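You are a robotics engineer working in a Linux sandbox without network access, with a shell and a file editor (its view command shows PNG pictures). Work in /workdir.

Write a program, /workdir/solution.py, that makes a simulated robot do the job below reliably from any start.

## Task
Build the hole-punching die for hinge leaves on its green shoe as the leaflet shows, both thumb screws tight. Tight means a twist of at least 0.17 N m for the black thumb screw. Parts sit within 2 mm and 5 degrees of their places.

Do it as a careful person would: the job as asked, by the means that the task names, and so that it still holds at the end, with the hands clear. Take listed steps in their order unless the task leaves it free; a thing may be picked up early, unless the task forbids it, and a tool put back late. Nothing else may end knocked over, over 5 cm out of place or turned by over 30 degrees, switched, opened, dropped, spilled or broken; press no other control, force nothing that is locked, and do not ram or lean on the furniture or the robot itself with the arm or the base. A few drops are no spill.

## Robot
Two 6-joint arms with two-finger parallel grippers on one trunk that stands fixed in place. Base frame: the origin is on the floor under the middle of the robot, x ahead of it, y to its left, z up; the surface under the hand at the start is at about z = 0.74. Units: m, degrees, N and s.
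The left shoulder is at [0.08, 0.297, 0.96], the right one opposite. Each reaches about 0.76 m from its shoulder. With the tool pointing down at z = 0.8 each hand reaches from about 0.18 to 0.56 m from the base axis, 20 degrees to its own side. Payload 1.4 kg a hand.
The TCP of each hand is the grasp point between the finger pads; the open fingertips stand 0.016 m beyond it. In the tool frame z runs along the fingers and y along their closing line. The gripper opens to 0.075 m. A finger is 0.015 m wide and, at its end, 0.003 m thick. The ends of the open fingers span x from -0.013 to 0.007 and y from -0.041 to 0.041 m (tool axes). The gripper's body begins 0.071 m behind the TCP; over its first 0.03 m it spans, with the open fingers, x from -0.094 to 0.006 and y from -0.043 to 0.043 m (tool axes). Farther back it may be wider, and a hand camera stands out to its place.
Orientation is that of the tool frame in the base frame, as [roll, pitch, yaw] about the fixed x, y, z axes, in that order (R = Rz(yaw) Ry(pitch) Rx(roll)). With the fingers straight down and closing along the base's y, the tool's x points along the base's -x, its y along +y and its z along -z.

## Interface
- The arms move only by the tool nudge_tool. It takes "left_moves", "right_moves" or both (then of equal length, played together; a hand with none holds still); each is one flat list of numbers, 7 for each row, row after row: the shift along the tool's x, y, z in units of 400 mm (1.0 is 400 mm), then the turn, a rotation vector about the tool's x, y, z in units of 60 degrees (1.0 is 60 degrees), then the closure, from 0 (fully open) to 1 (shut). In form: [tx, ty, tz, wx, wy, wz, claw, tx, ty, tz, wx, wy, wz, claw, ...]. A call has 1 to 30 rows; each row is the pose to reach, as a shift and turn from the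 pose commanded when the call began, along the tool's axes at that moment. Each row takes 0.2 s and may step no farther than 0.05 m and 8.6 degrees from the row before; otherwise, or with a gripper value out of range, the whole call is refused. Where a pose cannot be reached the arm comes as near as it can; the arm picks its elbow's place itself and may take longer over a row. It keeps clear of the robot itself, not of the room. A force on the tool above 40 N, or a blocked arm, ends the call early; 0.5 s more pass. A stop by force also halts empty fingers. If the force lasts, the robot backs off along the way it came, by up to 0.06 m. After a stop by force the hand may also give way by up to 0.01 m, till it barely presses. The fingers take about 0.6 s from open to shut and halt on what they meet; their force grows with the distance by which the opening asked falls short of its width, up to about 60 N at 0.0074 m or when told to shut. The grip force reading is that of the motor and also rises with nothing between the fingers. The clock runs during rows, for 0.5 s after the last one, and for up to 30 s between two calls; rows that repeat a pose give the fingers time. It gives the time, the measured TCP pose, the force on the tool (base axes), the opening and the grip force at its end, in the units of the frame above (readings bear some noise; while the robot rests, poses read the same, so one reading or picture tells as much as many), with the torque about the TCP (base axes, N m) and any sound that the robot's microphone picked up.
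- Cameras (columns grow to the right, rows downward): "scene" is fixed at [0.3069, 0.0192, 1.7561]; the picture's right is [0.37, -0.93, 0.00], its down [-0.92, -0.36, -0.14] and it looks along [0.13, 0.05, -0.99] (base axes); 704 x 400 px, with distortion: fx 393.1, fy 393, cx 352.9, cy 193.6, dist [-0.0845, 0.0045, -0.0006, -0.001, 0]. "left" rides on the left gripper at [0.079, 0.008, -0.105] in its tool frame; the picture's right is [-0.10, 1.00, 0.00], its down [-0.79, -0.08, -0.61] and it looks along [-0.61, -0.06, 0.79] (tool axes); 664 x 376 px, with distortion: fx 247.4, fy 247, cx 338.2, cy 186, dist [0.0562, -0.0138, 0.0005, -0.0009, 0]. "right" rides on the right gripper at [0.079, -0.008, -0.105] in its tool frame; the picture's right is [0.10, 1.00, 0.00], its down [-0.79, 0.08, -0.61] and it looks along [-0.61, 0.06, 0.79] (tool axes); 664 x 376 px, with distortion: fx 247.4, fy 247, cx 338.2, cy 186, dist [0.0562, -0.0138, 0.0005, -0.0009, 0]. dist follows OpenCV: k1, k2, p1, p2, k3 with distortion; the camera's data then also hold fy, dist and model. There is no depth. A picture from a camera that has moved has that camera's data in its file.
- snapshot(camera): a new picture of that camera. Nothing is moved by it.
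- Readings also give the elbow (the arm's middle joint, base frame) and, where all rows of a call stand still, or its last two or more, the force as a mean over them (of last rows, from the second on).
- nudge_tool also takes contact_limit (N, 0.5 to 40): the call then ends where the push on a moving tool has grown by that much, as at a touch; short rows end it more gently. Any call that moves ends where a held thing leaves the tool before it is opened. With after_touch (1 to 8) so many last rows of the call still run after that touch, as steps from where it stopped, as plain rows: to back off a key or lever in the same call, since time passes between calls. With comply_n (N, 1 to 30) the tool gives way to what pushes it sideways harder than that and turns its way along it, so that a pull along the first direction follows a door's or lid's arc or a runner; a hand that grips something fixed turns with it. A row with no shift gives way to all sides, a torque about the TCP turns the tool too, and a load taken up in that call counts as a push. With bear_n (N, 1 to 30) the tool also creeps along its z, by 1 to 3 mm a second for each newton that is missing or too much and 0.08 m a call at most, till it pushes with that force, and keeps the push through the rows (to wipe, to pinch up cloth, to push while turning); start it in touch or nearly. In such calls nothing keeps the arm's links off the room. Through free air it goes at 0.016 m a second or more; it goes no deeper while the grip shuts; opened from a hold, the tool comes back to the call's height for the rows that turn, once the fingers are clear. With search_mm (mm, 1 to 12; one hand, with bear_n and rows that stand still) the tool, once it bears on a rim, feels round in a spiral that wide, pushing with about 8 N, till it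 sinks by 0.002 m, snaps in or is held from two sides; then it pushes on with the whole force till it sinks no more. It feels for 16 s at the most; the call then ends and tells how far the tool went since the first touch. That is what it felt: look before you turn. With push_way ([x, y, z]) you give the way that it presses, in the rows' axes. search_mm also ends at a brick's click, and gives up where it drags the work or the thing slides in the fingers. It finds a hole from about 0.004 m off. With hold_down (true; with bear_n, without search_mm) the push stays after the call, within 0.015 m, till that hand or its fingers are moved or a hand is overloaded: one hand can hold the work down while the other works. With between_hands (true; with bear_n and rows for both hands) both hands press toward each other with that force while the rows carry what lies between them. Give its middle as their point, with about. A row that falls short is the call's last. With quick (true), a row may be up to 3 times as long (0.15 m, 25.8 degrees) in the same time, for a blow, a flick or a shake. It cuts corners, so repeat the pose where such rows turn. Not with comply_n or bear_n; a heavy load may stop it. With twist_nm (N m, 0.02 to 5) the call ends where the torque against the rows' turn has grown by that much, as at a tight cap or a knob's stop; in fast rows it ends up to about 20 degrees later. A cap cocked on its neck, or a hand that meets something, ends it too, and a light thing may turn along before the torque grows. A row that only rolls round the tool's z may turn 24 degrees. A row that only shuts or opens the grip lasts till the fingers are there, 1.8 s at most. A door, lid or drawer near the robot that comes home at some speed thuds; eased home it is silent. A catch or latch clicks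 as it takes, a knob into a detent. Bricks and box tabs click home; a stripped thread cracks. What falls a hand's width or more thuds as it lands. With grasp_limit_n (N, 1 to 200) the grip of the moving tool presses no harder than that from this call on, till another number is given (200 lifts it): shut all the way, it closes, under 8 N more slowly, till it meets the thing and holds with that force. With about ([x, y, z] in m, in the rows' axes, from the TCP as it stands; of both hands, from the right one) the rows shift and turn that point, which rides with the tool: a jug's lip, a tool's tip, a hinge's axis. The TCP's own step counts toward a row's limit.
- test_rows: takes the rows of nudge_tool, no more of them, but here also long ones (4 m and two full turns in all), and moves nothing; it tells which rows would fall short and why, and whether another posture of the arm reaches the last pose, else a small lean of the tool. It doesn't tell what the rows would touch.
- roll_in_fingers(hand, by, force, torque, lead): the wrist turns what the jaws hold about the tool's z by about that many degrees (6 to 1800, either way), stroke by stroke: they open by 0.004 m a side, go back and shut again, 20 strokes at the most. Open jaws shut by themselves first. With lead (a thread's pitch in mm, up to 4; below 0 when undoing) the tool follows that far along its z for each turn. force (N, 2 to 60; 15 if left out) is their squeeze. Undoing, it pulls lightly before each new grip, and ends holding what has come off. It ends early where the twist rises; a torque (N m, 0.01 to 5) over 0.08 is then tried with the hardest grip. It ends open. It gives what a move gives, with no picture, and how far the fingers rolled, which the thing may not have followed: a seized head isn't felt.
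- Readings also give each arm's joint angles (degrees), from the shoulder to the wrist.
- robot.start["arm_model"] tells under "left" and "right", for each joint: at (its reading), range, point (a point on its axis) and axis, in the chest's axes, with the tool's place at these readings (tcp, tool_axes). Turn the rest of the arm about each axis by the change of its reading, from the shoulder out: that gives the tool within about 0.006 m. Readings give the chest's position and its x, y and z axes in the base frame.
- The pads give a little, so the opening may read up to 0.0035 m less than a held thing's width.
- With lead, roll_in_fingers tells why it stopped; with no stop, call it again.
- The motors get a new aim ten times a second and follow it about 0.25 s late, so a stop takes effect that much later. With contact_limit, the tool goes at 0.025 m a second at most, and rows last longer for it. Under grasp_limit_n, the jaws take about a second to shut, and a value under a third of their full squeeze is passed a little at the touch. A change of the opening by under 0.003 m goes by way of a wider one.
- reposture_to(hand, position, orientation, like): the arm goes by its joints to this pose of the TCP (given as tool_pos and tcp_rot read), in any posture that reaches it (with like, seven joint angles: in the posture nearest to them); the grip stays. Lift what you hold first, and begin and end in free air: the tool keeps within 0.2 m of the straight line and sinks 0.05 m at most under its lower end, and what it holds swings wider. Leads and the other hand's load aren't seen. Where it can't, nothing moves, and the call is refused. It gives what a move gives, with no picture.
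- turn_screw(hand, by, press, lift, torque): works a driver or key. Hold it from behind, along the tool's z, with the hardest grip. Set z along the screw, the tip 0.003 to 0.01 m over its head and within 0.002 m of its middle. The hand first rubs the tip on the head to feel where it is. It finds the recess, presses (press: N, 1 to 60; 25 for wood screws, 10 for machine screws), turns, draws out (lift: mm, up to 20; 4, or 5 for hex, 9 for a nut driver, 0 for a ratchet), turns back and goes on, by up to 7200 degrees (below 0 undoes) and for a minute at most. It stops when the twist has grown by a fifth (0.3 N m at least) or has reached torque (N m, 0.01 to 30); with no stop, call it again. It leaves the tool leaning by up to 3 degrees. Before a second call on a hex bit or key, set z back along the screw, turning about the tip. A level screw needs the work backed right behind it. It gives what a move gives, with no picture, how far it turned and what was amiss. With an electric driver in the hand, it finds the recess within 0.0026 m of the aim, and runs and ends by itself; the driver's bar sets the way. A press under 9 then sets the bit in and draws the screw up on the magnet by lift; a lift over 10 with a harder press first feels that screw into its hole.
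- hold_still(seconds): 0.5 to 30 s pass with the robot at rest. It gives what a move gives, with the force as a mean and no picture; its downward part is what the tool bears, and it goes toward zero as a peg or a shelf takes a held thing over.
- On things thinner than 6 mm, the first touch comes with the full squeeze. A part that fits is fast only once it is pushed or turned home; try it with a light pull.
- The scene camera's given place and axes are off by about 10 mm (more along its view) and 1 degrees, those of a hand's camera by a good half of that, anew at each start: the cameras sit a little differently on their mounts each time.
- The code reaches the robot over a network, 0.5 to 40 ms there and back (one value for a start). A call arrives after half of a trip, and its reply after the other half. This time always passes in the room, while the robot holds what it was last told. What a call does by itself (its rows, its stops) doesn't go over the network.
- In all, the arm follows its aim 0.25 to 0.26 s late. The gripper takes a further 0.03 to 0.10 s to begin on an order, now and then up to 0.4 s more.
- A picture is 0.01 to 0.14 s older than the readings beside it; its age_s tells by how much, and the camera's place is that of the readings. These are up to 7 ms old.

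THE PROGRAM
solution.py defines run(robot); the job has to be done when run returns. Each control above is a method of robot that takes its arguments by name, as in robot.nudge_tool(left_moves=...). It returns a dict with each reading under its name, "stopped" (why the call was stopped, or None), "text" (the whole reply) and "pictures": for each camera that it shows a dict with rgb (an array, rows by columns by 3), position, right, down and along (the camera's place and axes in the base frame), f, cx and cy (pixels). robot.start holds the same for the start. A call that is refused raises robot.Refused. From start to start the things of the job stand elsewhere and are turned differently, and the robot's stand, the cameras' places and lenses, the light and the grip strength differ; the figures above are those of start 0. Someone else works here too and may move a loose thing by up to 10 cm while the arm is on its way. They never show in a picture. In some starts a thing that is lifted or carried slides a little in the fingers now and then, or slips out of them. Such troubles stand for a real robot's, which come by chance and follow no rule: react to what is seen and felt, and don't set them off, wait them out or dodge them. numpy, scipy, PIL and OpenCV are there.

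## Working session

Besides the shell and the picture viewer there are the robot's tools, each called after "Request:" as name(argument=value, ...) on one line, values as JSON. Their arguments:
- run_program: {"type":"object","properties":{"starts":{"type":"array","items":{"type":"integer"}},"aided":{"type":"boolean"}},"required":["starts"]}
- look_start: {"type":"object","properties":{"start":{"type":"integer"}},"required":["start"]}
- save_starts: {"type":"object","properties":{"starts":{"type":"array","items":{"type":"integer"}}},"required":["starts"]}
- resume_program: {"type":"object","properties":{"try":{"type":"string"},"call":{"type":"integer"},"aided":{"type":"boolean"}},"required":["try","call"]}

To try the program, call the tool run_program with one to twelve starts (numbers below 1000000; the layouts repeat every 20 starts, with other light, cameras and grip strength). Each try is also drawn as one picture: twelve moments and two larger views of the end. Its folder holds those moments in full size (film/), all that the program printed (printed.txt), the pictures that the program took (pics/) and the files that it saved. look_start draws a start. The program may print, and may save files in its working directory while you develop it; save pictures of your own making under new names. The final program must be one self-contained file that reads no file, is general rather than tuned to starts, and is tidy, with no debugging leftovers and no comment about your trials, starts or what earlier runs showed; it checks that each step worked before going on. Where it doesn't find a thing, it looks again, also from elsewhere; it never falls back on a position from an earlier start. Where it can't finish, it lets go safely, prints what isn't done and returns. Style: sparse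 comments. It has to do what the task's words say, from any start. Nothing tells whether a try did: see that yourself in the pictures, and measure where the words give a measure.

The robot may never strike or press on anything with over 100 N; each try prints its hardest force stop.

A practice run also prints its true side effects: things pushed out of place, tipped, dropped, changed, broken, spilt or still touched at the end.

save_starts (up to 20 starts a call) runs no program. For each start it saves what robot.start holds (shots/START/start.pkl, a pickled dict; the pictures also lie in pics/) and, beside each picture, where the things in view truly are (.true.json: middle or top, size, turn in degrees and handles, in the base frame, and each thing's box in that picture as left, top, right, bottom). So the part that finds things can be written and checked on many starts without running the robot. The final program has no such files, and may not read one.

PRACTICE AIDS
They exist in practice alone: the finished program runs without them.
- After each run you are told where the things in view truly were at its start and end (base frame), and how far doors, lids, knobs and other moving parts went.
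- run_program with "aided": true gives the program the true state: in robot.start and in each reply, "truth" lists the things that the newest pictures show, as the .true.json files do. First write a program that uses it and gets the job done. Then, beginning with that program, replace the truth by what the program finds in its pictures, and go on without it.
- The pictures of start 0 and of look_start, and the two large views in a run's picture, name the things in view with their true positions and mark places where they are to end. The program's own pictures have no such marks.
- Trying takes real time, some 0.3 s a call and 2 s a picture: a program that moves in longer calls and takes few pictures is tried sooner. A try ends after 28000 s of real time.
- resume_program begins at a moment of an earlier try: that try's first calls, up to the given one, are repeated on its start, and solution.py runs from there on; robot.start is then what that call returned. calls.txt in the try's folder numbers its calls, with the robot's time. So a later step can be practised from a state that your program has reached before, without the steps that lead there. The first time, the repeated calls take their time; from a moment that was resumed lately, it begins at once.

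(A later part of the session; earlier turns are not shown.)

```bash
cd /workdir; wc -c src/*; cat src/c_arm.py
```

```text
 17859 src/a_geo.py
 20379 src/b_see.py
 16986 src/c_arm.py
 15029 src/d_find.py
 14060 src/e_plan.py
 48669 src/f_job.py
132982 total


# ---------------------------------------------------------------- arms

# The errors of an arm: of its joints (fixed, under its weight, under a load, backlash, scale, unruly), its base and its camera.
OFFSET, SAG, YIELD, PLAY, GAIN, DRIFT, BASE, MOUNT = (slice(6 * i, 6 * i + 6) for i in range(8))
DRIFT_SIGMA = np.array([.05, .05, .07, .1, .1, .1])
STIFFNESS = np.array([80, 80, 80, 10, 10, 10.]) * DEG
HAND_SOLIDS = [Solid(corners((-94, 8), (-48, 48), (-69, -150))), Solid(corners((66, 100), (-26, 26), (-95, -126))),
               Solid(corners((8, 70), (-16, 16), (-103, -121)))]
FULL_OPENING = .075
GRIP = 45
MOST_LEAD = .085
# A joint trails its command by friction, friction under load, an offset and sag under load.
LEAD = np.array([[.42, 0, 0, 0], [.9, .06, -.1, 0], [.7, .04, -.2, 0], [.8, 0, -.1, 0], [.7, 0, 0, 0], [.62, 0, 0, 0]])
LEAD_SIGMA = np.array([[.1, 0, .05, 0], [.3, .04, .2, .04], [.2, .05, .2, .05], [.2, .1, .2, .2], [.15, .1, .1, .2], [.15, .1, .1, .2]])
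LEAD_SCATTER = np.array([.06, .25, .2, .15, .15, .15])


class Trouble(Exception):
    pass


class State:
    """What the motors of one arm read."""

    def __init__(self, q, lag, opening, force):
        self.q, self.lag, self.opening, self.force = q, lag, opening, force


class Arm:
    def __init__(self, robot, world, name):
        self.robot, self.world, self.name = robot, world, name
        self.side = 1 if name == 'left' else -1
        self.errors = np.zeros(MOUNT.stop)
        self.errors[SAG] = [.05, .03, .03, .4, .4, .3]
        self.errors[YIELD] = [.05, .04, .03, .4, .5, .3]
        self.errors[PLAY] = [.14, .04, .02, .04, .1, .08]
        sigma = np.r_[[1, 1, 1.3, 1.8, 1.5, 1.5], [.02, .06, .15, .3, .3, .2], .2 * self.errors[YIELD],
                      [.03, .03, .03, .04, .04, .04], [.006] * 6, DRIFT_SIGMA, [.003] * 6, [.006] * 3, [.008] * 3]
        self.slot = world.add_states(np.diag(sigma ** 2))
        world.arms.append(self)
        along = unit(np.array([-.6094, -.0597 * self.side, .7906]))
        down = unit(cross(along, np.array([-.0975 * self.side, .9952, 0])))
        self.mount = np.array([.079, .0076 * self.side, -.1045]), np.c_[cross(down, along), down, along]
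        self.lead = LEAD.copy()
        self.lead_covariance = [np.diag(sigma ** 2) for sigma in LEAD_SIGMA]
        self.trim = np.zeros(3)
        self.adrift = True
        self.held = None
        self.claw = 0.
        self.state = None
        self.read(robot.start)
        self.command = self.state.q.copy()

    # What is known about the pose

    def read(self, reply, force=np.zeros(3), via=None):
        q = np.delete(reply[self.name + '_joint angles'], 2)
        p, R, points, axes = forward(self.side, q)
        read_R = Rotation.from_euler('xyz', reply[self.name + '_tcp_rot'], degrees=True).as_matrix()
        weight = 1 / np.array([1e-4] * 3 + [1e-3] * 3)
        J = jacobian(p, points, axes) * weight[:, None]
        miss = np.r_[reply[self.name + '_tool_pos'] - p, rotvec(read_R @ R.T)] * weight
        q = q + np.linalg.solve(J.T @ J + np.eye(6) / .04 ** 2, J.T @ miss)
        lag = np.zeros(6) if self.state is None else self.lag_at(q, via)
        if self.state is not None:
            self.wander(q - self.state.q)
        self.state = State(q, lag, reply[self.name + '_grip_width'], force + self.weight())
        self.twist = reply[self.name + '_torque'][2]
        self.felt = np.array(reply.get(self.name + '_mean force', reply[self.name + '_wrist_force']))  # DEV

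    def weight(self):
        return -9.8 * UP * (self.held.shape.mass if self.held else 0)

    def lag_at(self, q, via):
        """Where each joint stands in its backlash, from -1 to 1, once it has gone to q, last turning back at via."""
        lag, before = self.state.lag, self.state.q
        for after in (q,) if via is None else (via, q):
            lag, before = np.clip(lag + (after - before) / np.maximum(self.errors[PLAY], .03), -1, 1), after
        return lag

    def wander(self, step):
        """Lets the part of the joint errors that follows no rule change with the way gone."""
        if abs(step).max() < .01:
            return
        kept = np.exp(-norm(step) / 25 - .02)
        k = slice(self.slot.start + DRIFT.start, self.slot.start + DRIFT.stop)
        P = self.world.P
        P[k] *= kept
        P[:, k] *= kept
        P[k, k] += np.diag(DRIFT_SIGMA ** 2 * (1 - kept ** 2))
        self.errors[DRIFT] *= kept

    def correct(self, change):
        self.errors += change[self.slot]

    def error_terms(self, state):
        p, R, points, axes = forward(self.side, state.q)
        own, load = gravity_torque(R, points, axes), (cross(p - points, state.force) * axes).sum(1)
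        return np.array([np.ones(6), own, load, -state.lag, state.q - [0, 60, 80, 20, 90, 0], np.ones(6)])

    def joint_errors(self, terms):
        return (self.errors[:DRIFT.stop].reshape(-1, 6) * terms).sum(0)

    def base(self):
        R = rot(self.errors[BASE][3:])
        return self.errors[BASE][:3] + self.shoulder - R @ self.shoulder, R

    @property
    def shoulder(self):
        return np.array([.06, .3 * self.side, .96])

    def tool(self, state=None):
        """True pose of the tool, and its twist for a change of the filter's state."""
        state = state or self.state
        if not hasattr(state, 'terms'):
            state.terms = self.error_terms(state)
        p, R, points, axes = forward(self.side, state.q + self.joint_errors(state.terms))
        A = np.zeros((6, len(self.world.P)))
        own = A[:, self.slot]
        own[:, :DRIFT.stop] = np.tile(jacobian(p, points, axes), len(state.terms)) * state.terms.ravel()
        own[:, BASE] = lever(p - self.shoulder)
        shift, turn = self.base()
        return turn @ p + shift, turn @ R, A

    def camera_in_tool(self):
        return self.mount[0] + self.errors[MOUNT][:3], rot(self.errors[MOUNT][3:]) @ self.mount[1]

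    def camera(self, state=None):
        p, R, A = self.tool(state)
        cp, cR = self.camera_in_tool()
        A = lever(R @ cp) @ A
        A[:, self.slot][:, MOUNT] = twice(R)
        return p + R @ cp, R @ cR, A

    def solids(self, state=None, whole=True):
        state = state or self.state
        p, R, _ = self.tool(state)
        fingers = [(solid, p + R[:, 1] * sign * state.opening / 2, R) for sign in (1, -1) for solid in FINGER_SOLIDS[sign]]
        return fingers + [(solid, p, R) for solid in HAND_SOLIDS if whole]

    def angles(self, p, R):
        """Roughly the readings for a pose or for a stack of poses; nan where it is out of reach."""
        shift, turn = self.base()
        return inverse(self.side, (p - shift) @ turn, turn.T @ R) - self.errors[OFFSET]

    def joints_for(self, p, R, before=None):
        """The readings at which the tool truly has this pose."""
        rough, before = self.angles(p, R), before or self.state
        if np.isnan(rough).any():
            raise Trouble('a pose is out of reach')
        free = rough + self.errors[OFFSET] - self.joint_errors(self.error_terms(State(rough, before.lag, 0, self.weight())))
        lag = np.where(abs(free - before.q) > .03, np.sign(free - before.q), before.lag)
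        return State(free + self.errors[PLAY] * (lag - before.lag), lag, before.opening, self.weight())

    def look(self):
        return View(self.robot.snapshot(camera=self.name)['pictures'][self.name], self)

    def calibrate_mount(self, views):
        """Finds how the camera sits on the hand from the fingers' outline in the mean of some pictures."""
        view = views[-1]
        mean = View({'rgb': np.mean([v.rgb for v in views], 0).astype(np.uint8), 'f': view.focal[0], 'fy': view.focal[1],
                     'cx': view.centre[0], 'cy': view.centre[1], 'dist': view.dist}, self)
        mean.state = view.state
        lines = []
        for sign in (1, -1):
            V = (FINGER_OUTLINE + [0, view.state.opening / MM / 2, 0]) * [1, sign, 1]
            lines += [segment(V[i], V[i + 1], 2.5) for i in (0, 1, 2, 4, 5, 6)]
        lines, known, fits = np.vstack(lines) * MM, self.errors[MOUNT].copy(), []
        for shift in np.vstack([np.zeros(3), corners(*[(-6 * MM, 6 * MM)] * 3)]):
            self.errors[MOUNT] = known + np.r_[shift, 0, 0, 0]
            for _ in range(3):
                mean.locate()
                outline = Outline(mean, None, self.tool(view.state), lines, np.zeros(len(lines), bool))
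                outline.prepare()
                change, learnt = self.world.align([outline])
                self.errors[MOUNT] += change[self.slot][MOUNT]
            fits.append((outline.fit, self.errors[MOUNT].copy(), learnt))
        dev('print', 'mount', [fit[0] for fit in fits], max(fits, key=lambda fit: fit[0])[1][:3] / MM)  # DEV
        _, self.errors[MOUNT], learnt = max(fits, key=lambda fit: fit[0])
        self.world.P -= (learnt + learnt.T) / 2

    # Motion

    def distance(self, a, b):
        return norm(forward(self.side, a)[0] - forward(self.side, b)[0])

    def moves(self, rows):
        p0, R0 = forward(self.side, self.command)[:2]
        poses = [forward(self.side, q)[:2] for q in rows]
        return {self.name + '_moves': [float(x) for p, R in poses
                                       for x in (*(R0.T @ (p - p0) / .4), *(rotvec(R0.T @ R) / DEG / 60), self.claw)]}

    def send(self, commands, force=np.zeros(3), via=None, **options):
        """Plays joint commands as rows, cut into steps that the tool accepts."""
        rows, before = [], self.command
        last = forward(self.side, before)[:2]
        for q in commands:
            p, R = forward(self.side, q)[:2]
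            count = int(max(norm(p - last[0]) / .045, norm(rotvec(last[1].T @ R)) / DEG / 7.8)) + 1
            rows += [before + (q - before) * (k + 1) / count for k in range(count)]
            before, last = q, (p, R)
        for i in range(0, len(rows), 30):
            reply = self.robot.nudge_tool(**self.moves(rows[i:i + 30]), **options)
            self.command = rows[i:i + 30][-1]
            self.read(reply, force, via if i + 30 >= len(rows) else None)
            if reply['stopped'] or 'out of reach' in reply['text']:
                self.adrift = True
                if reply['stopped'] or norm(forward(self.side, self.command)[0] - reply[self.name + '_tool_pos']) > 6 * MM:
                    self.command = self.rest(self.state.q)
                    raise Trouble(reply['stopped'] or 'the arm fell short')
        return reply

    def reposture(self, q):
        """Goes to joint readings by an absolute order, after which the commanded pose is known again."""
        p, R = forward(self.side, q)[:2]
        orientation = Rotation.from_matrix(R).as_euler('xyz', degrees=True)
        self.read(self.robot.reposture_to(hand=self.name, position=p.tolist(), orientation=orientation.tolist(),
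                                          like=np.insert(q, 2, 0).tolist()))
        self.command, self.adrift = q, False

    def anchor(self):
        self.reposture(self.rest(self.state.q))

    def allows(self, path):
        """Whether the robot's own body leaves room for these joint readings."""
        try:
            return "robot's body" not in self.robot.test_rows(**self.moves(path))['text']
        except self.robot.Refused:
            return True

    def give(self, q, force):
        """By how much the joints yield to a force on the tool."""
        p, _, points, axes = forward(self.side, q)
        return (cross(p - points, force) * axes).sum(1) / STIFFNESS

    def lead_terms(self, q, way):
        _, R, points, axes = forward(self.side, q)
        torque = gravity_torque(R, points, axes)
        return np.c_[way, way * abs(torque), np.ones(6), torque]

    def rest(self, q, way=np.zeros(6)):
        """The command under which the joints come to q, going this way against their friction."""
        return q + (self.lead_terms(q, way) * self.lead).sum(1) - self.give(q, self.weight())

    def learn_lead(self, command, stretch):
        q, way = self.state.q, np.sign(stretch)
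        terms, miss = self.lead_terms(q, way), command - self.rest(q, way)
        for j in np.flatnonzero((abs(stretch) > 1) & (abs(miss) < 1.5)):
            spread = self.lead_covariance[j] @ terms[j]
            gain = spread / (terms[j] @ spread + LEAD_SCATTER[j] ** 2)
            self.lead[j] += gain * miss[j]
            self.lead_covariance[j] -= np.outer(gain, spread)

    def learn_trim(self, miss):
        """Takes in by how much (shift and yaw) a landing fell short of its aim."""
        most = np.array([2.5 * MM, 2.5 * MM, 1.2 * DEG])
        self.trim = np.clip(self.trim + .4 * np.clip(miss, -most, most), -1.5 * most, 1.5 * most)

    def leading(self, path, push=0.):
        """Commands that take the joints through a path while the tool pushes down, and each joint's last stretch."""
        commands, stretch, before = [], np.zeros(6), self.state.q
        for q in path:
            step = (q - before) * (abs(q - before) > .03)
            stretch, before = step + stretch * (step * stretch >= 0), before + step
            commands.append(self.rest(q, np.sign(stretch)) - self.give(q, push * UP))
        return commands, stretch

    def turning_point(self, path, stretch):
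        return np.where(abs(stretch) > .5, path[-1] - stretch, self.state.q)

    def follow(self, path, hold=3, trim=0.):
        """Goes through joint readings and eases the motors there. Returns by how much the joints fell short."""
        commands, stretch = self.leading(path)
        commands = [c + trim for c in commands]
        self.send(commands + commands[-1:] * hold + [self.rest(path[-1])], via=self.turning_point(path, stretch))
        if not self.adrift and self.distance(path[-1], self.state.q) > .02:
            self.ease()
            raise Trouble('the hand has met something')
        if hold >= 2:
            self.learn_lead(commands[-1], stretch)
        return path[-1] - self.state.q

    def line(self, *legs, state=None):
        """Joint readings along straight legs, each given by the true pose at its end and the length of its steps."""
        state = state or self.state
        p0, R0, _ = self.tool(state)
        path = []
        for p, R, step in legs:
            w = rotvec(R0.T @ R)
            count = int(max(norm(p - p0) / step, norm(w) / DEG / 6)) + 1
            for t in (np.arange(count) + 1) / count:
                state = self.joints_for(p0 + (p - p0) * t, R0 @ rot(w * t), state)
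                path.append(state.q)
            p0, R0 = p, R
        return path

    def approach(self, p, R):
        """Joint readings that come down on a pose, each joint from the same side every time, so that its friction repeats."""
        tip, _, points, axes = forward(self.side, self.joints_for(p, R).q)
        J = jacobian(tip, points, axes)[:3]
        step = np.array([.9, 2, 2, 0, 0, 1.8])
        step[3:5] = np.linalg.lstsq(J[:2, 3:5], -J[:2] @ step, rcond=.2)[0]
        step[3:5] = np.copysign(abs(step[3:5]).clip(1, 6), step[3:5])
        q = self.joints_for(p, R, State(self.joints_for(p, R).q - step, -np.sign(step), 0, self.weight())).q
        descent = [np.clip(q - step * t, JOINT_LOW, JOINT_HIGH) for t in (1, 1, *np.linspace(1, 0, 7))]
        return self.line((p + 12 * MM * UP, R, .012)) + descent

    def bear(self, path, push=0.):
        """Goes through joint readings toward something, and stays against it."""
        commands, stretch = self.leading(path, push)
        self.send(commands + commands[-1:] * 2, push * UP, self.turning_point(path, stretch))

    def press(self, more):
        """Pushes down harder by so many N, as far as the command may lead the soft joints."""
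        change = -self.give(self.state.q, UP)
        more = np.clip((MOST_LEAD - self.distance(self.command, self.state.q)) / self.distance(self.command + change, self.command), 0, more)
        self.send([self.command + change * more * t for t in (.35, .7, 1, 1, 1)], self.state.force - self.weight() + more * UP)

    def sway(self, push):
        """Keeps pushing down and leans round in a circle, so that a part slides down a chamfer in spite of friction."""
        middle = self.rest(self.state.q) - self.give(self.state.q, push * UP)
        forces = yawed(np.arange(14) * 60)[..., 0] * np.interp(np.arange(14), (0, 4, 10, 13), (1, 2.5, 3, 0))[:, None]
        self.send([middle + self.give(self.state.q, force) for force in forces] + [middle] * 2, push * UP)

    def ease(self):
        self.send([(self.command + self.rest(self.state.q)) / 2] + [self.rest(self.state.q)] * 2)

    def spans(self, body):
        return -4 * MM < self.state.opening - body.shape.width < (2 if body.shape.round else 18) * MM

    def set_opening(self, opening):
        self.claw = float(np.clip(1 - opening / FULL_OPENING, 0, 1))

    def grip(self, opening, force=GRIP):
        self.set_opening(opening)
        self.send([self.command] * 2, grasp_limit_n=force)
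```

```bash
cd /workdir; head -c 29000 src/f_job.py
```

```text
# ---------------------------------------------------------------- the job

# Kind, its places along the shoe (mm), the height of its foot there (mm), and the kind that guides it in.
STEPS = [('dowel', (46, -46), -17, 'shoe'), ('die plate', (0,), 0, 'dowel'), ('bush', (0, 26, -26), 0, 'die plate'),
         ('pillar', (72, -72), -17, 'shoe'), ('spring', (72, -72), 0, 'pillar'), ('punch plate', (0,), 46, 'pillar'),
         ('punch', (0, 26, -26), 23.3, 'punch plate'), ('top plate', (0,), 56, 'pillar'), ('screw', (46, -46), 56, 'top plate')]
# Poses of the left hand (point, heading, tilt); the right hand's are their mirror images.
PARK = ((.27, .40, .98), 10, 0)
SURVEY = [((.27, .37, .95), 5, -12), ((.46, .38, .92), 0, 0), ((.41, .20, .95), 40, 0), ((.44, .13, .925), -20, 1),
          ((.36, .22, .95), -60, 0), ((.30, .115, .935), -20, -10)]
PATCHES = corners((.66, .27, .47), (.42, .21, 0, -.21, -.42), (TABLE,))
LIKED_SPOTS = [(.36, 0), (.4, .18), (.4, -.18), (.3, .32), (.3, -.32)]
SEEN = .3
HOP = 10
LIFT = .03
ENTERED = 3.5 * MM
SCREW_HOME = 51 * MM
STROKE = 6
TIGHT = .28


def mirrored(arm, pose, shift=0):
    point, heading, tilt = pose
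    return (np.array(point) + shift) * [1, arm.side, 1], tool_axes(heading * arm.side, tilt)


def hover_of(body):
    return .02 if body.shape.round else .028


def cocked(body):
    """How much higher a plate stands at its upper guide hole than at its middle."""
    return 0 if body.shape.round else abs(body.pose()[1][2, 1]) * .41 * body.shape.length


class Place:
    """Where a part can rest: on a point of a base, to which it sinks from the top of its guides."""

    def __init__(self, base, point, turn=EYE, guides=()):
        self.base, self.point, self.turn, self.guides = base, np.array(point), turn, guides

    def home(self):
        return self.base.point(*self.point), self.base.R @ self.turn

    def tops(self):
        p = self.home()[0]
        return np.array([g.point(z=g.shape.height) if g.shape.round else g.point(*self.point[:2], g.shape.height)
                         for g in self.guides] or [p])

    def entry(self):
        tops = self.tops()
        if len(tops) == 2:
            return np.r_[tops[:, :2].mean(0), tops[:, 2].max()], yawed(wrap(bearing(tops[0] - tops[1]) - 90, 180))
        return tops[0], self.home()[1]

    def station(self, body):
        p, R = self.home()
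        return Station(body, p, R, self.entry()[0][2] - p[2] + hover_of(body), False, bool(self.guides))

    def admit(self, body):
        """Counts a part as seated if it is seen to be home."""
        miss = body.p - self.home()[0]
        if norm(miss[:2]) < 3 * MM + .02 * self.point[2] and miss[2] < 2 * MM:
            body.tie(self.base, self.point, [1.2, 1.2, .3 + max(-miss[2] / MM - 2, 0)], 1)
            body.seat = self
        return body.seat is self

    def depth(self, body):
        return self.entry()[0][2] - body.point()[2]

    def offset(self, body):
        """Shift and yaw of a part from the entry."""
        (p, R, _), (top, turn) = body.pose(), self.entry()
        return np.r_[(p - top)[:2], wrap(bearing(R[:, 0]) - bearing(turn[:, 0]), 180) * DEG * (not body.shape.round)]


def table_stands(body, turns):
    """Clear spots of the table, well within reach, for a part that is turned in each of these ways."""
    shape, shoe = body.shape, body.world.all('shoe')[0]
    relief = Relief(body.world.lying(but=body))
    spots = corners(np.arange(.26, .6, .02), np.arange(-.36, .37, .02), (TABLE,))
    spine = np.outer(np.linspace(-.5, .5, 9), EYE[1]) * (0 if shape.round else shape.length)
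    margin = .025 + (shape.reach if shape.round else shape.width / 2)
    places = []
    for R in turns:
        free = spots[relief.height(spots[:, None] + spine @ R.T, margin).max(1) < TABLE + MM]
        for k in sorted({norm(free[:, :2] - liked, axis=1).argmin() for liked in LIKED_SPOTS if len(free)}):
            places.append(Place(shoe, (free[k] + shape.resting(R) - shoe.p) @ shoe.R, R))
    return places


def stands_for(body):
    """Places where a part can be put down for a while: on the tray, in the rack or on the table."""
    world, shape = body.world, body.shape
    relief = Relief(world.lying(but=body))
    rack, tray = (world.all(kind)[0] for kind in ('rack', 'tray'))
    if shape.round:
        places = [Place(rack, hole, guides=[rack]) for hole in holes_for(shape)]
        turns = [EYE] if shape.even and shape.radius > shape.height / 5 else []
        if lean(body.pose()[1][:, 2]) > 30 or body.holder:
            turns += list(shape.laid(Relief([]), np.zeros((8, 3)), np.arange(0, 360, 45))[1])
    else:
        places, turns = [Place(tray, (x * MM, 0, 0)) for x in range(-80, 81, 20)], yawed([0, 45, 90, 135])
    free = [s for s in places if relief.height(placed(shape.lines[:, :3], *s.home()), .012).max() < s.base.p[2] + 3 * MM]
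    return free + table_stands(body, turns)


class Hunt:
    """Guesses at how far a hole lies from where it is seen (shift and yaw). Each miss rules some of them out."""

    def __init__(self, random, span):
        self.span = span
        self.guesses = random.normal(size=(450, 3)) * [.7 * MM, .7 * MM, .35 * DEG * (span > 0)]
        self.guesses[::3] *= 2.4
        self.weights = np.ones(450)
        self.aim = np.zeros(3)

    def distance(self, a, b):
        d = abs(a - b)
        return np.hypot(d[..., 0] + self.span * d[..., 2], d[..., 1])

    def chance(self, offset):
        return np.exp(-(self.distance(offset[..., None, :], self.guesses) / MM) ** 3)

    def missed(self, offset):
        self.weights *= 1 - .8 * self.chance(offset)
        self.aim = self.guesses[(self.chance(self.guesses) @ self.weights).argmax()]


def carrying(body, p, R, like):
    """The tool pose near the orientation like that brings the held body to a pose."""
    if body.shape.round:
        turn = rot(swing(like @ body.R[:, 2], R[:, 2])) @ like
    else:
        turn = R @ yawed(180 * ((like @ body.R)[:, 1] @ R[:, 1] < 0)) @ body.R.T
    return p - turn @ body.p, turn


class Job:
    def __init__(self, robot):
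        self.robot, self.world = robot, World()
        self.arms = [Arm(robot, self.world, name) for name in ('left', 'right')]
        self.grasps = {kind: (Grasps.of_round if SHAPES[kind].round else Grasps.of_plate)(SHAPES[kind]) for kind, *_ in STEPS}
        self.shoe = None
        self.traces, self.leads, self.patches = [], [], list(PATCHES)
        self.suspects, self.centred = set(), False
        self.setbacks, self.detours, self.patience = 0, 0, 40

    def other(self, arm):
        return self.arms[arm is self.arms[0]]

    # Going about

    def relief(self, floor=.04):
        return Relief(self.world.lying(), floor=TABLE + floor)

    def regain(self, arm):
        """Lifts an arm whose commanded pose is not known, and gives it a known one."""
        if arm.adrift:
            if self.gap(arm, [arm.state.q]) < ARM_GAP:
                self.back_off(min(self.arms, key=lambda one: (bool(one.held), -one.tool()[0][2]))
                              if self.setbacks % 3 else arm)
            p, R, _ = arm.tool()
            top = raised(arm, self.relief(), p, R)
            if top[2] > p[2] + .005:
                arm.follow(arm.line((top, R, .015)), 0)
            arm.anchor()

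    def back_off(self, arm):
        """Takes a hand a little way from the other arm, as far as the things leave it room."""
        p, R, _ = arm.tool()
        shifts = .04 * corners((-1, 0, 1), (-1, 0, 1), (0, 1))
        free = np.all([depth_in(self.relief(), placed(outer_points(arm), p + t * shifts, R), 6 * MM) < 0 for t in (.3, .6, 1)], 0)
        shifts = shifts[free & (joint_room(arm.angles(p + shifts, np.tile(R, (len(shifts), 1, 1)))) > 2)]
        if len(shifts):
            best = max(shifts, key=lambda shift: self.gap(arm, [arm.angles(p + shift, R)]))
            arm.follow(arm.line((p + best, R, .015)), 0)

    def route(self, arm, p, R):
        relief, (p0, R0, _) = self.relief(), arm.tool()
        gap = .025 + .1 * (arm.held.shape.reach if arm.held else 0)
        top = raised(arm, relief, p0, R0, gap)
        start, goal = (way_out(arm, relief, top, R0), R0), (raised(arm, relief, p, R, gap), R)
        path = arm.line((top, R0, .02), (*start, .01)) + crossing(arm, relief, start, goal, gap)
        return path + arm.line((p, R, .02), state=arm.joints_for(*goal))

    def gap(self, arm, path):
        other = self.other(arm)
        return gap_between(spheres_along(arm, path), spheres_along(other, [other.state.q])).min()

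    def travel(self, arm, p, R, onward=()):
        """Takes a hand over the things to a pose, with the other arm out of its way there and onward."""
        self.regain(arm)
        path = self.route(arm, p, R)
        if self.gap(arm, path + list(onward)) < ARM_GAP:
            self.park(self.other(arm))
        arm.follow(path, 2)

    def park(self, arm):
        self.regain(arm)
        arm.follow(self.route(arm, *mirrored(arm, PARK)), 0)

    def rise(self, arm):
        p, R, _ = arm.tool()
        arm.follow(arm.line((raised(arm, self.relief(), p, R), R, .012)), 2)

    def lower(self, arm, p, R):
        """Brings a hand straight down to a pose, anew while it ends too far off."""
        trim = np.zeros(6)
        for slack in np.array([0, 0, .3, .6, 1, 1.5]) * MM:
            trim = trim + .5 * arm.follow(arm.approach(p, R), 2, trim).clip(-.6, .6)
            miss = arm.tool()[0] - p
            dev('print', '   lower', miss / MM)  # DEV
            if norm(miss[:2]) < 2 * MM + slack and -2 * MM - slack < miss[2] < 1.2 * MM + slack:
                return
        self.rise(arm)
        raise Trouble('the hand does not get down to the part')

    # Seeing

    def look(self, arms, focus=None):
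        """Takes in a picture from each of these hands. Returns the best share seen of the focus, which is fitted last."""
        views = [arm.look() for arm in arms]
        for view in views:
            self.world.fit([view], [b for b in self.world.bodies if b is not focus])
        if focus:
            self.world.fit(views, [focus])
        dev('views', views, focus)  # DEV
        return max(view.share(focus) for view in views)

    def sweep(self, shift):
        """Pictures of the whole table from both hands."""
        views = []
        for arm in self.arms:
            own = []
            for pose in SURVEY:
                arm.follow(between([arm.state.q, arm.joints_for(*mirrored(arm, pose, shift)).q], 6.5), 2)
                own.append(arm.look())
            arm.follow(between([arm.state.q, arm.joints_for(*mirrored(arm, PARK)).q], 6.5), 0)
            arm.calibrate_mount(own)
            views += own
        return sorted(views, key=lambda view: -colour_match('shoe', view.image.values()[:int(view.gripper_row):4, ::4]).sum())

    def survey(self):
        for arm in self.arms:
            arm.reposture(arm.joints_for(*mirrored(arm, PARK)).q)
        for shift in ((0, 0, 0), (-.03, .04, .01), (-.02, -.02, -.02)):
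            views = self.sweep(np.array(shift))
            if self.find_fixture('shoe', views, np.arange(-30, 31, 6)):
                yaw = bearing(self.world.all('shoe')[0].R[:, 0])
                if all([self.find_fixture(kind, views, yaws) for kind, yaws in
                        (('rack', [yaw]), ('tray', [yaw]), ('leaflet', np.arange(-28, 29, 4)))]):
                    break
        else:
            raise Trouble('the shoe, the rack, the tray and the leaflet are not all to be seen')
        self.shoe = self.world.all('shoe')[0]
        self.find_parts(Search(self.world, views), SURE)
        if {'dowel', 'pillar'} & set(self.missing()):
            self.traces.append(self.world.all('rack')[0].p)
        self.seek()
        dev('checkpoint', self, 'survey')  # DEV

    def find_fixture(self, kind, views, yaws):
        """The shoe, which sets the frame, is first sought in single views, as the arms' errors are not yet known."""
        first = kind == 'shoe'
        for chosen in [[view] for view in views[:3]] if first else [views]:
            found = [] if self.world.all(kind) else Search(self.world, chosen).fixture(kind, yaws)
            dev('print', kind, [f[0] for f in found[:2]])  # DEV
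            if found and found[0][0] > .15:
                p, R = found[0][2:]
                clearness = lambda view: Search(self.world, [view]).edges(kind, p[None], R[None], 4)[0]
                ordered = chosen + [v for v in views if v not in chosen] if first else sorted(views, key=clearness)[::-1]
                self.world.add(kind, p, R, *(([25, 25, .01], [.01, .01, 3]) if first else ([3.5, 3.5, .3], [.3, .3, .5])))
                self.refit(ordered)
        return bool(self.world.all(kind))

    def refit(self, views):
        for view in views:
            view.arm.wander(np.full(6, 10.))
            self.world.fit([view], self.world.bodies)
        for arm in self.arms:
            arm.wander(np.full(6, 10.))

    def missing(self):
        return [kind for kind, places, *_ in STEPS for _ in places[len(self.world.all(kind)):]]

    def find_parts(self, search, sure):
        """Adds the missing parts that a search finds. Faint finds are noted for a closer look."""
        known = len(self.world.bodies)
        search.parts(self.missing(), sure)
        self.leads += search.leads
        if len(self.world.bodies) > known:
            self.refit(search.views)
        for body in self.world.bodies[known:][::-1]:
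            dev('print', ' found', body, body.certainty(search.views))  # DEV
            if self.world.has_room(body.shape, body.middle(), body):
                self.settle(body)
            else:
                self.world.bodies.remove(body)
        dev('views', search.views, None)  # DEV

    def seek(self, kind=None, least=FAIR):
        """Looks from nearby for the missing parts, or for one of a kind: where any was lost or glimpsed, then all over."""
        for _ in range(2 * len(PATCHES)):
            wanted = [k for k in self.missing() if kind in (k, None)]
            leads = [(value, k, at) for value, k, at in self.leads if value > least and k in wanted and self.world.has_room(SHAPES[k], at)]
            if not wanted or not (self.traces or leads or self.patches):
                break
            if self.traces:
                self.examine(self.traces.pop(0), 4, .145, SURE)
            elif leads:
                _, glimpsed, middle = max(leads, key=lambda lead: lead[0])
                self.leads = [lead for lead in self.leads if norm(lead[2] - middle) > .03]
                self.examine(middle, 3, .07, least + .05)
                self.world.doubts.append((glimpsed, middle))
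            else:
                self.examine(self.patches.pop(0), 2, .145, SURE)
        self.traces.clear()

    def examine(self, middle, count, half, sure):
        dev('print', 'SEEK', self.missing(), middle, count)  # DEV
        views = self.peer(middle, count)
        self.world.all('rack')[0].loosen([1, 1, 0], 0)
        self.refit(views)
        self.find_parts(Search(self.world, views, middle, (half, half), count > 2), sure)

    def peer(self, target, count):
        """Pictures of a patch from several sides."""
        options = [(arm, *option) for arm in self.arms for option in zip(*vantages(arm, self.relief(.08), target, 55, .26)[:4])]
        ways = np.array([unit(eye - target) for *_, eye, _ in options])
        cost = np.array([cost + 2 * (1 - in_sight(self.world, eye, target[None] + .02 * UP, [])) if cost < 5 else cost + 2
                         for *_, eye, cost in options])
        views = []
        for _ in range(min(3 * count, len(options))):
            k = cost.argmin()
            arm, p, R = options[k][:3]
            cost += 4 * np.exp(8 * (ways @ ways[k] - 1))
            if len(views) < count and arm.allows([arm.joints_for(p, R).q]):
                self.travel(arm, p, R)
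                views.append(arm.look())
        return views

    def settle(self, body):
        """Takes in that a round part stands in the rack, or stands or lies on what is under it."""
        shape = body.shape
        if not shape.round:
            return
        for rack in self.world.all('rack'):
            for hole in holes_for(shape):
                if lean(body.R[:, 2]) < 20 and norm((rack.point(*hole) - body.p) * [1, 1, .3]) < 6 * MM:
                    body.loosen([.5, .5, 8], .5)
                    return body.tie(rack, hole, [.8, .8, .2], 4)
        middle, angle = body.middle(), lean(body.R[:, 2])
        under = Relief([b for b in self.world.lying() if not b.shape.round], middle, (.06, .06), MM)
        if abs(angle - 90) < 45:
            p, R = (x[0] for x in shape.laid(under, middle[None], bearing(body.R[None, :, 2])))
            height, rest = (p + R @ shape.centre)[2], lean(R[:, 2])
            near = abs(angle - rest) < 16 and -12 * MM < middle[2] - height < 5 * MM
        else:
            height, rest = under.height(middle) + shape.height / 2, 180 * (angle > 90)
            near = abs(angle - rest) < 9 and abs(middle[2] - height) < 4 * MM
        if near:
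            body.loosen([.5, .5, 2], 2)
            body.rest_at(height, rest)

    def watch(self, worker, targets, path):
        """Brings the other hand to where its camera sees the work from the side. Tells whether there is such a place."""
        arm, target = self.other(worker), targets.mean(0)
        self.regain(arm)
        p, R, eyes, cost, centres = vantages(arm, self.relief(), target, 30, .15)
        own, now = worker.camera()[0] - target, arm.camera()
        across = lambda eye: 3 * (unit(eye - target) @ unit(own)) ** 2
        hands = worker.solids(State(path[-1], worker.state.lag, worker.state.opening, np.zeros(3)))
        sight = lambda eye: in_sight(self.world, eye, targets, hands)
        C = (target - now[0]) @ now[1]
        if (norm(C) < .27 and abs(C[0]) < .8 * C[2] and -.6 < C[1] / C[2] < 0 and across(now[0]) < 1.3
                and self.gap(worker, path) > ARM_GAP and sight(now[0]) > .75 and not self.setbacks):
            return True
        cost = self.shaken(cost + across(eyes) + NO_WAY * (gap_between(centres, spheres_along(worker, path)) < ARM_GAP + .01))
        best = [k for k in np.argsort(cost)[:40 * len(targets) // 6] if cost[k] < NO_WAY]
        for k in sorted(best, key=lambda k: cost[k] + 6 * (1 - sight(eyes[k])))[:6]:
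            try:
                route = self.route(arm, p[k], R[k])
            except Trouble:
                continue
            if self.gap(arm, route) > ARM_GAP and arm.allows(route[-1:]):
                arm.follow(route, 2)
                return True
        return False

    def eyes_on(self, worker, points, path):
        rings = points[:, None] + circle(0, 0, 2 * MM, 8 * MM, 6)[:, :3]
        return [worker] + [self.other(worker)] * self.watch(worker, rings.reshape(-1, 3), path)

    # Taking

    def take(self, body, arm, grasp):
        """Grips a part with the tool at the given pose in the part's frame."""
        pose = lambda: (body.point(*grasp[0]), body.R @ grasp[1])
        p, R = pose()
        opening = Station(body, body.p, body.R, 0, True).opening(p, R)
        arm.set_opening(opening)
        self.travel(arm, raised(arm, self.relief(), p, R), R, [arm.joints_for(p, R).q])
        body.loosen([1.5, 1.5, .1], [.1, .1, 1])
        if 0 <= self.look([arm], body) < SEEN and not self.world.doubted(body.kind, body.middle()):
            raise self.lose(body)
        self.lower(arm, *pose())
        self.look([arm], body)
        arm.grip(0, GRIP if body.shape.round else 60)
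        dev('print', '   grip', arm.state.opening / MM)  # DEV
        if not arm.spans(body):
            arm.grip(max(opening, arm.state.opening + 6 * MM))
            self.rise(arm)
            raise self.lose(body)
        body.pass_to(arm)
        arm.held, body.misses = body, 0
        body.centre_in_hand()

    def lift(self, arm):
        self.rise(arm)
        self.sight_load(arm, [arm], 1, 3)

    def lose(self, body):
        self.traces.append(body.middle() * [1, 1, 0] + (TABLE + .01) * UP)
        self.patches = sorted(PATCHES, key=lambda patch: norm(patch - self.traces[-1]))
        self.world.doubt(body)
        return Trouble(f'the {body.kind} is not where it should be')

    def check_load(self, arm):
        body = arm.held
        if not arm.spans(body):
            body.pass_to(None)
            arm.held = None
            raise self.lose(body)

    # Putting

    def sight_load(self, arm, eyes, shift, turn):
        """Finds how the part lies in the fingers, allowing for more and more of a slide."""
        self.check_load(arm)
        for scale in (1, 3):
            arm.held.loosen([shift * scale, .1, shift * scale], [.2, turn * scale, .2])
            if self.look(eyes, arm.held) > SEEN + .1:
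                return

    def put(self, arm, place):
        """Sets the held part into a place and lets go. Returns the hands that see it."""
        body = arm.held
        for _ in range(2):
            like = self.attitude(arm, place)
            top, turn = place.entry()
            hover = carrying(body, top + hover_of(body) * UP, turn, like)
            down, up = carrying(body, *place.home(), like), (raised(arm, self.relief(), *hover), hover[1])
            onward = [arm.joints_for(*pose).q for pose in (up, down, hover)]
            self.travel(arm, *hover, onward)
            eyes = self.eyes_on(arm, place.tops(), onward)
            self.sight_load(arm, eyes, len(eyes), 2 * len(eyes))
            if norm(carrying(body, *place.home(), like)[0] - down[0]) < 5 * MM:
                break
        if not place.guides:
            arm.bear(arm.approach(*carrying(body, top - 2.5 * MM * UP, turn, like)))
            arm.ease()
        elif not self.insert(arm, place, like, eyes):
            self.rise(arm)
            raise Trouble(f'the {body.kind} does not go in')
        self.check_load(arm)
        self.let_go(arm)
        return eyes

    def insert(self, arm, place, like, eyes):
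        """Lowers the held part onto its guides again and again till it goes in, and pushes it home. Tells whether it did."""
        body, tops = arm.held, place.tops()
        hunt, strays = Hunt(self.world.random, norm(tops[0] - tops[-1]) / 2), 0
        for _ in range(16):
            (top, turn), aim = place.entry(), hunt.aim + arm.trim * [1, 1, not body.shape.round]
            pose = lambda p, up: carrying(body, p + aim * [1, 1, 0] + up * UP, rot(aim * UP) @ turn, like)
            arm.bear(arm.approach(*pose(top, -2.5 * MM)))
            landed, blocked, pushed = place.offset(body), place.depth(body) < -3 * MM, False
            dev('print', '   landed', landed / [MM, MM, DEG], place.depth(body) / MM, 'aim', hunt.aim / [MM, MM, DEG], 'trim', arm.trim / [MM, MM, DEG])  # DEV
            if not blocked:
                arm.learn_trim(hunt.aim - landed)
            if blocked or hunt.distance(landed, hunt.aim) > 4 * MM:
                strays += 1
            elif hunt.distance(landed, hunt.aim) > 1.8 * MM and place.depth(body) < ENTERED:
                continue
            else:
                try:
                    pushed = self.enter(arm, place, eyes)
                    if pushed:
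                        arm.bear(arm.line((*pose(place.home()[0], -3 * MM), 5 * MM)), 1.5)
                        arm.press(7)
                        dev('print', '   pushed', (body.point() - place.home()[0]) / MM, arm.felt)  # DEV
                except Trouble:
                    if not arm.adrift:
                        raise
                    dev('print', '   STOPPED in contact')  # DEV
                    arm.anchor()
                    strays += 1
            arm.ease()
            self.stir()
            self.sight_load(arm, eyes, .5, 1.5)
            depth, way = place.depth(body), (top - place.home()[0])[2]
            dev('print', '   seen', place.offset(body) / [MM, MM, DEG], depth / MM, 'cocked', cocked(body) / MM)  # DEV
            if pushed and depth > min(.75 * way, way - 5 * MM):
                return True
            hunt.missed(place.offset(body))
            if depth + cocked(body) > 2 * ENTERED:
                self.suspects |= {guide for guide in place.guides if guide.shape.round}
            if cocked(body) > ENTERED:
                # Lifted as it is, the plate would wedge on its guide.
                arm.follow(arm.line((*pose(top, cocked(body) - depth), 3 * MM)), 1)
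            if strays > 3:
                break
        return False

    def enter(self, arm, place, eyes):
        """Presses on a part that has landed. Tells whether it sinks in; a plate must be seen to do so at both ends."""
        body = arm.held
        arm.press(4 if body.shape.round else 2.5)
        dev('print', '   pressed', place.offset(body) / [MM, MM, DEG], place.depth(body) / MM, arm.felt)  # DEV
        if body.shape.round:
            if abs(place.depth(body)) < 2.5 * MM:
                body.touch(place.guides[0], place.entry()[0][2] - .4 * MM)
            return place.depth(body) > ENTERED
        for swayed in range(3):
            if swayed:
                arm.sway(3 + swayed)
                dev('print', '   swayed', place.offset(body) / [MM, MM, DEG], place.depth(body) / MM, arm.felt)  # DEV
            if place.depth(body) > ENTERED:
                self.stir()
                self.sight_load(arm, eyes, .5, 3)
                dev('print', '   ends', place.depth(body) / MM, cocked(body) / MM)  # DEV
                if place.depth(body) - cocked(body) > 2.5 * MM:
                    return True
            elif swayed:
                break
        return False

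    def stir(self, scale=1):
        """Allows for the play of the parts that are in, which grows with their height."""
        for body in self.world.bodies:
            if body.seat:
                play = scale * (.15 + 10 * max(body.seat.point[2], 0))
                turn = scale * np.array([.4, .4, 0] if body.shape.round else [.1, .1, .3])
                body.loosen([play, play, .1], turn)
                body.tie(self.shoe, body.seat.point, [4 * play, 4 * play, 9], 2 * scale)

    def let_go(self, arm):
        body = arm.held
        opening = Station(body, *body.pose()[:2], 0, False).opening(*arm.tool()[:2])
        body.pass_to(None)
        arm.held = None
        arm.grip(opening)
        self.rise(arm)

    def seat(self, arm, place):
        body = arm.held
        self.confirm(body, place, self.put(arm, place))

    def confirm(self, body, place, eyes):
        """Sees that a part that was let go is home."""
        if not body.shape.round and body.R[:, 1] @ self.shoe.R[:, 1] < 0:
            body.R = body.R @ yawed(180)
        self.stir()
        body.loosen(4, 4)
        body.tie(place.base, place.point, [1.2, 1.2, 2], 1.5)
        share = self.look(eyes, body)
        dev('print', '   left at', (body.p - place.home()[0]) / MM, lean(body.R[:, 2]))  # DEV
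        if share < SEEN or not place.admit(body):
            self.review(body)
            if not place.admit(body):
                raise Trouble(f'the {body.kind} is not home')

    def riders(self, kind, place):
        """The parts that sit on the guide of this kind that belongs in a place."""
        is_it = lambda guide: guide.kind == kind and norm((guide.point() - place.home()[0])[:2]) < .012
        return [b for b in self.world.bodies if b.seat and any(map(is_it, b.seat.guides))]

    def check_guide(self, guide):
        """Looks whether a part that jammed on a guide has drawn it out of the shoe."""
        views = self.peer(guide.point(z=guide.shape.height), 3)
        self.stir(2)
        self.refit(views)
        self.world.bodies.remove(guide)
        drawn, p, R = self.world.trial(guide.kind, guide.p * [1, 1, 0] + SHOE_TOP * UP, guide.R, views)
        self.world.bodies.append(guide)
        dev('print', 'GUIDE', guide, guide.certainty(views), 'drawn', drawn, p)  # DEV
        dev('views', views, None)  # DEV
        riders = self.riders(guide.kind, guide.seat)
        if drawn > max(guide.certainty(views), FAIR):
            guide.p, guide.R, guide.seat = p, R, None
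            guide.loosen(2, 2)
        elif guide.certainty(views) < LIKELY and all(body.shape.round for body in riders):
            for body in riders + [guide]:
                self.lose(body)

    def work_in(self, arm, place):
        """Works a guide back into the shoe without drawing it out of the parts that sit on it."""
        body = arm.held
        eyes = self.eyes_on(arm, body.point(z=body.shape.height - .02)[None], [arm.state.q])
        self.sight_load(arm, eyes, 1, 3)
        home = self.insert(arm, place, arm.tool()[1], eyes)
        self.let_go(arm)
        if not home:
            raise Trouble(f'the {body.kind} does not go back in')
        self.confirm(body, place, eyes)

    def has_dropped_in(self, kind, place):
        """Looks whether a part that was lost near i
```

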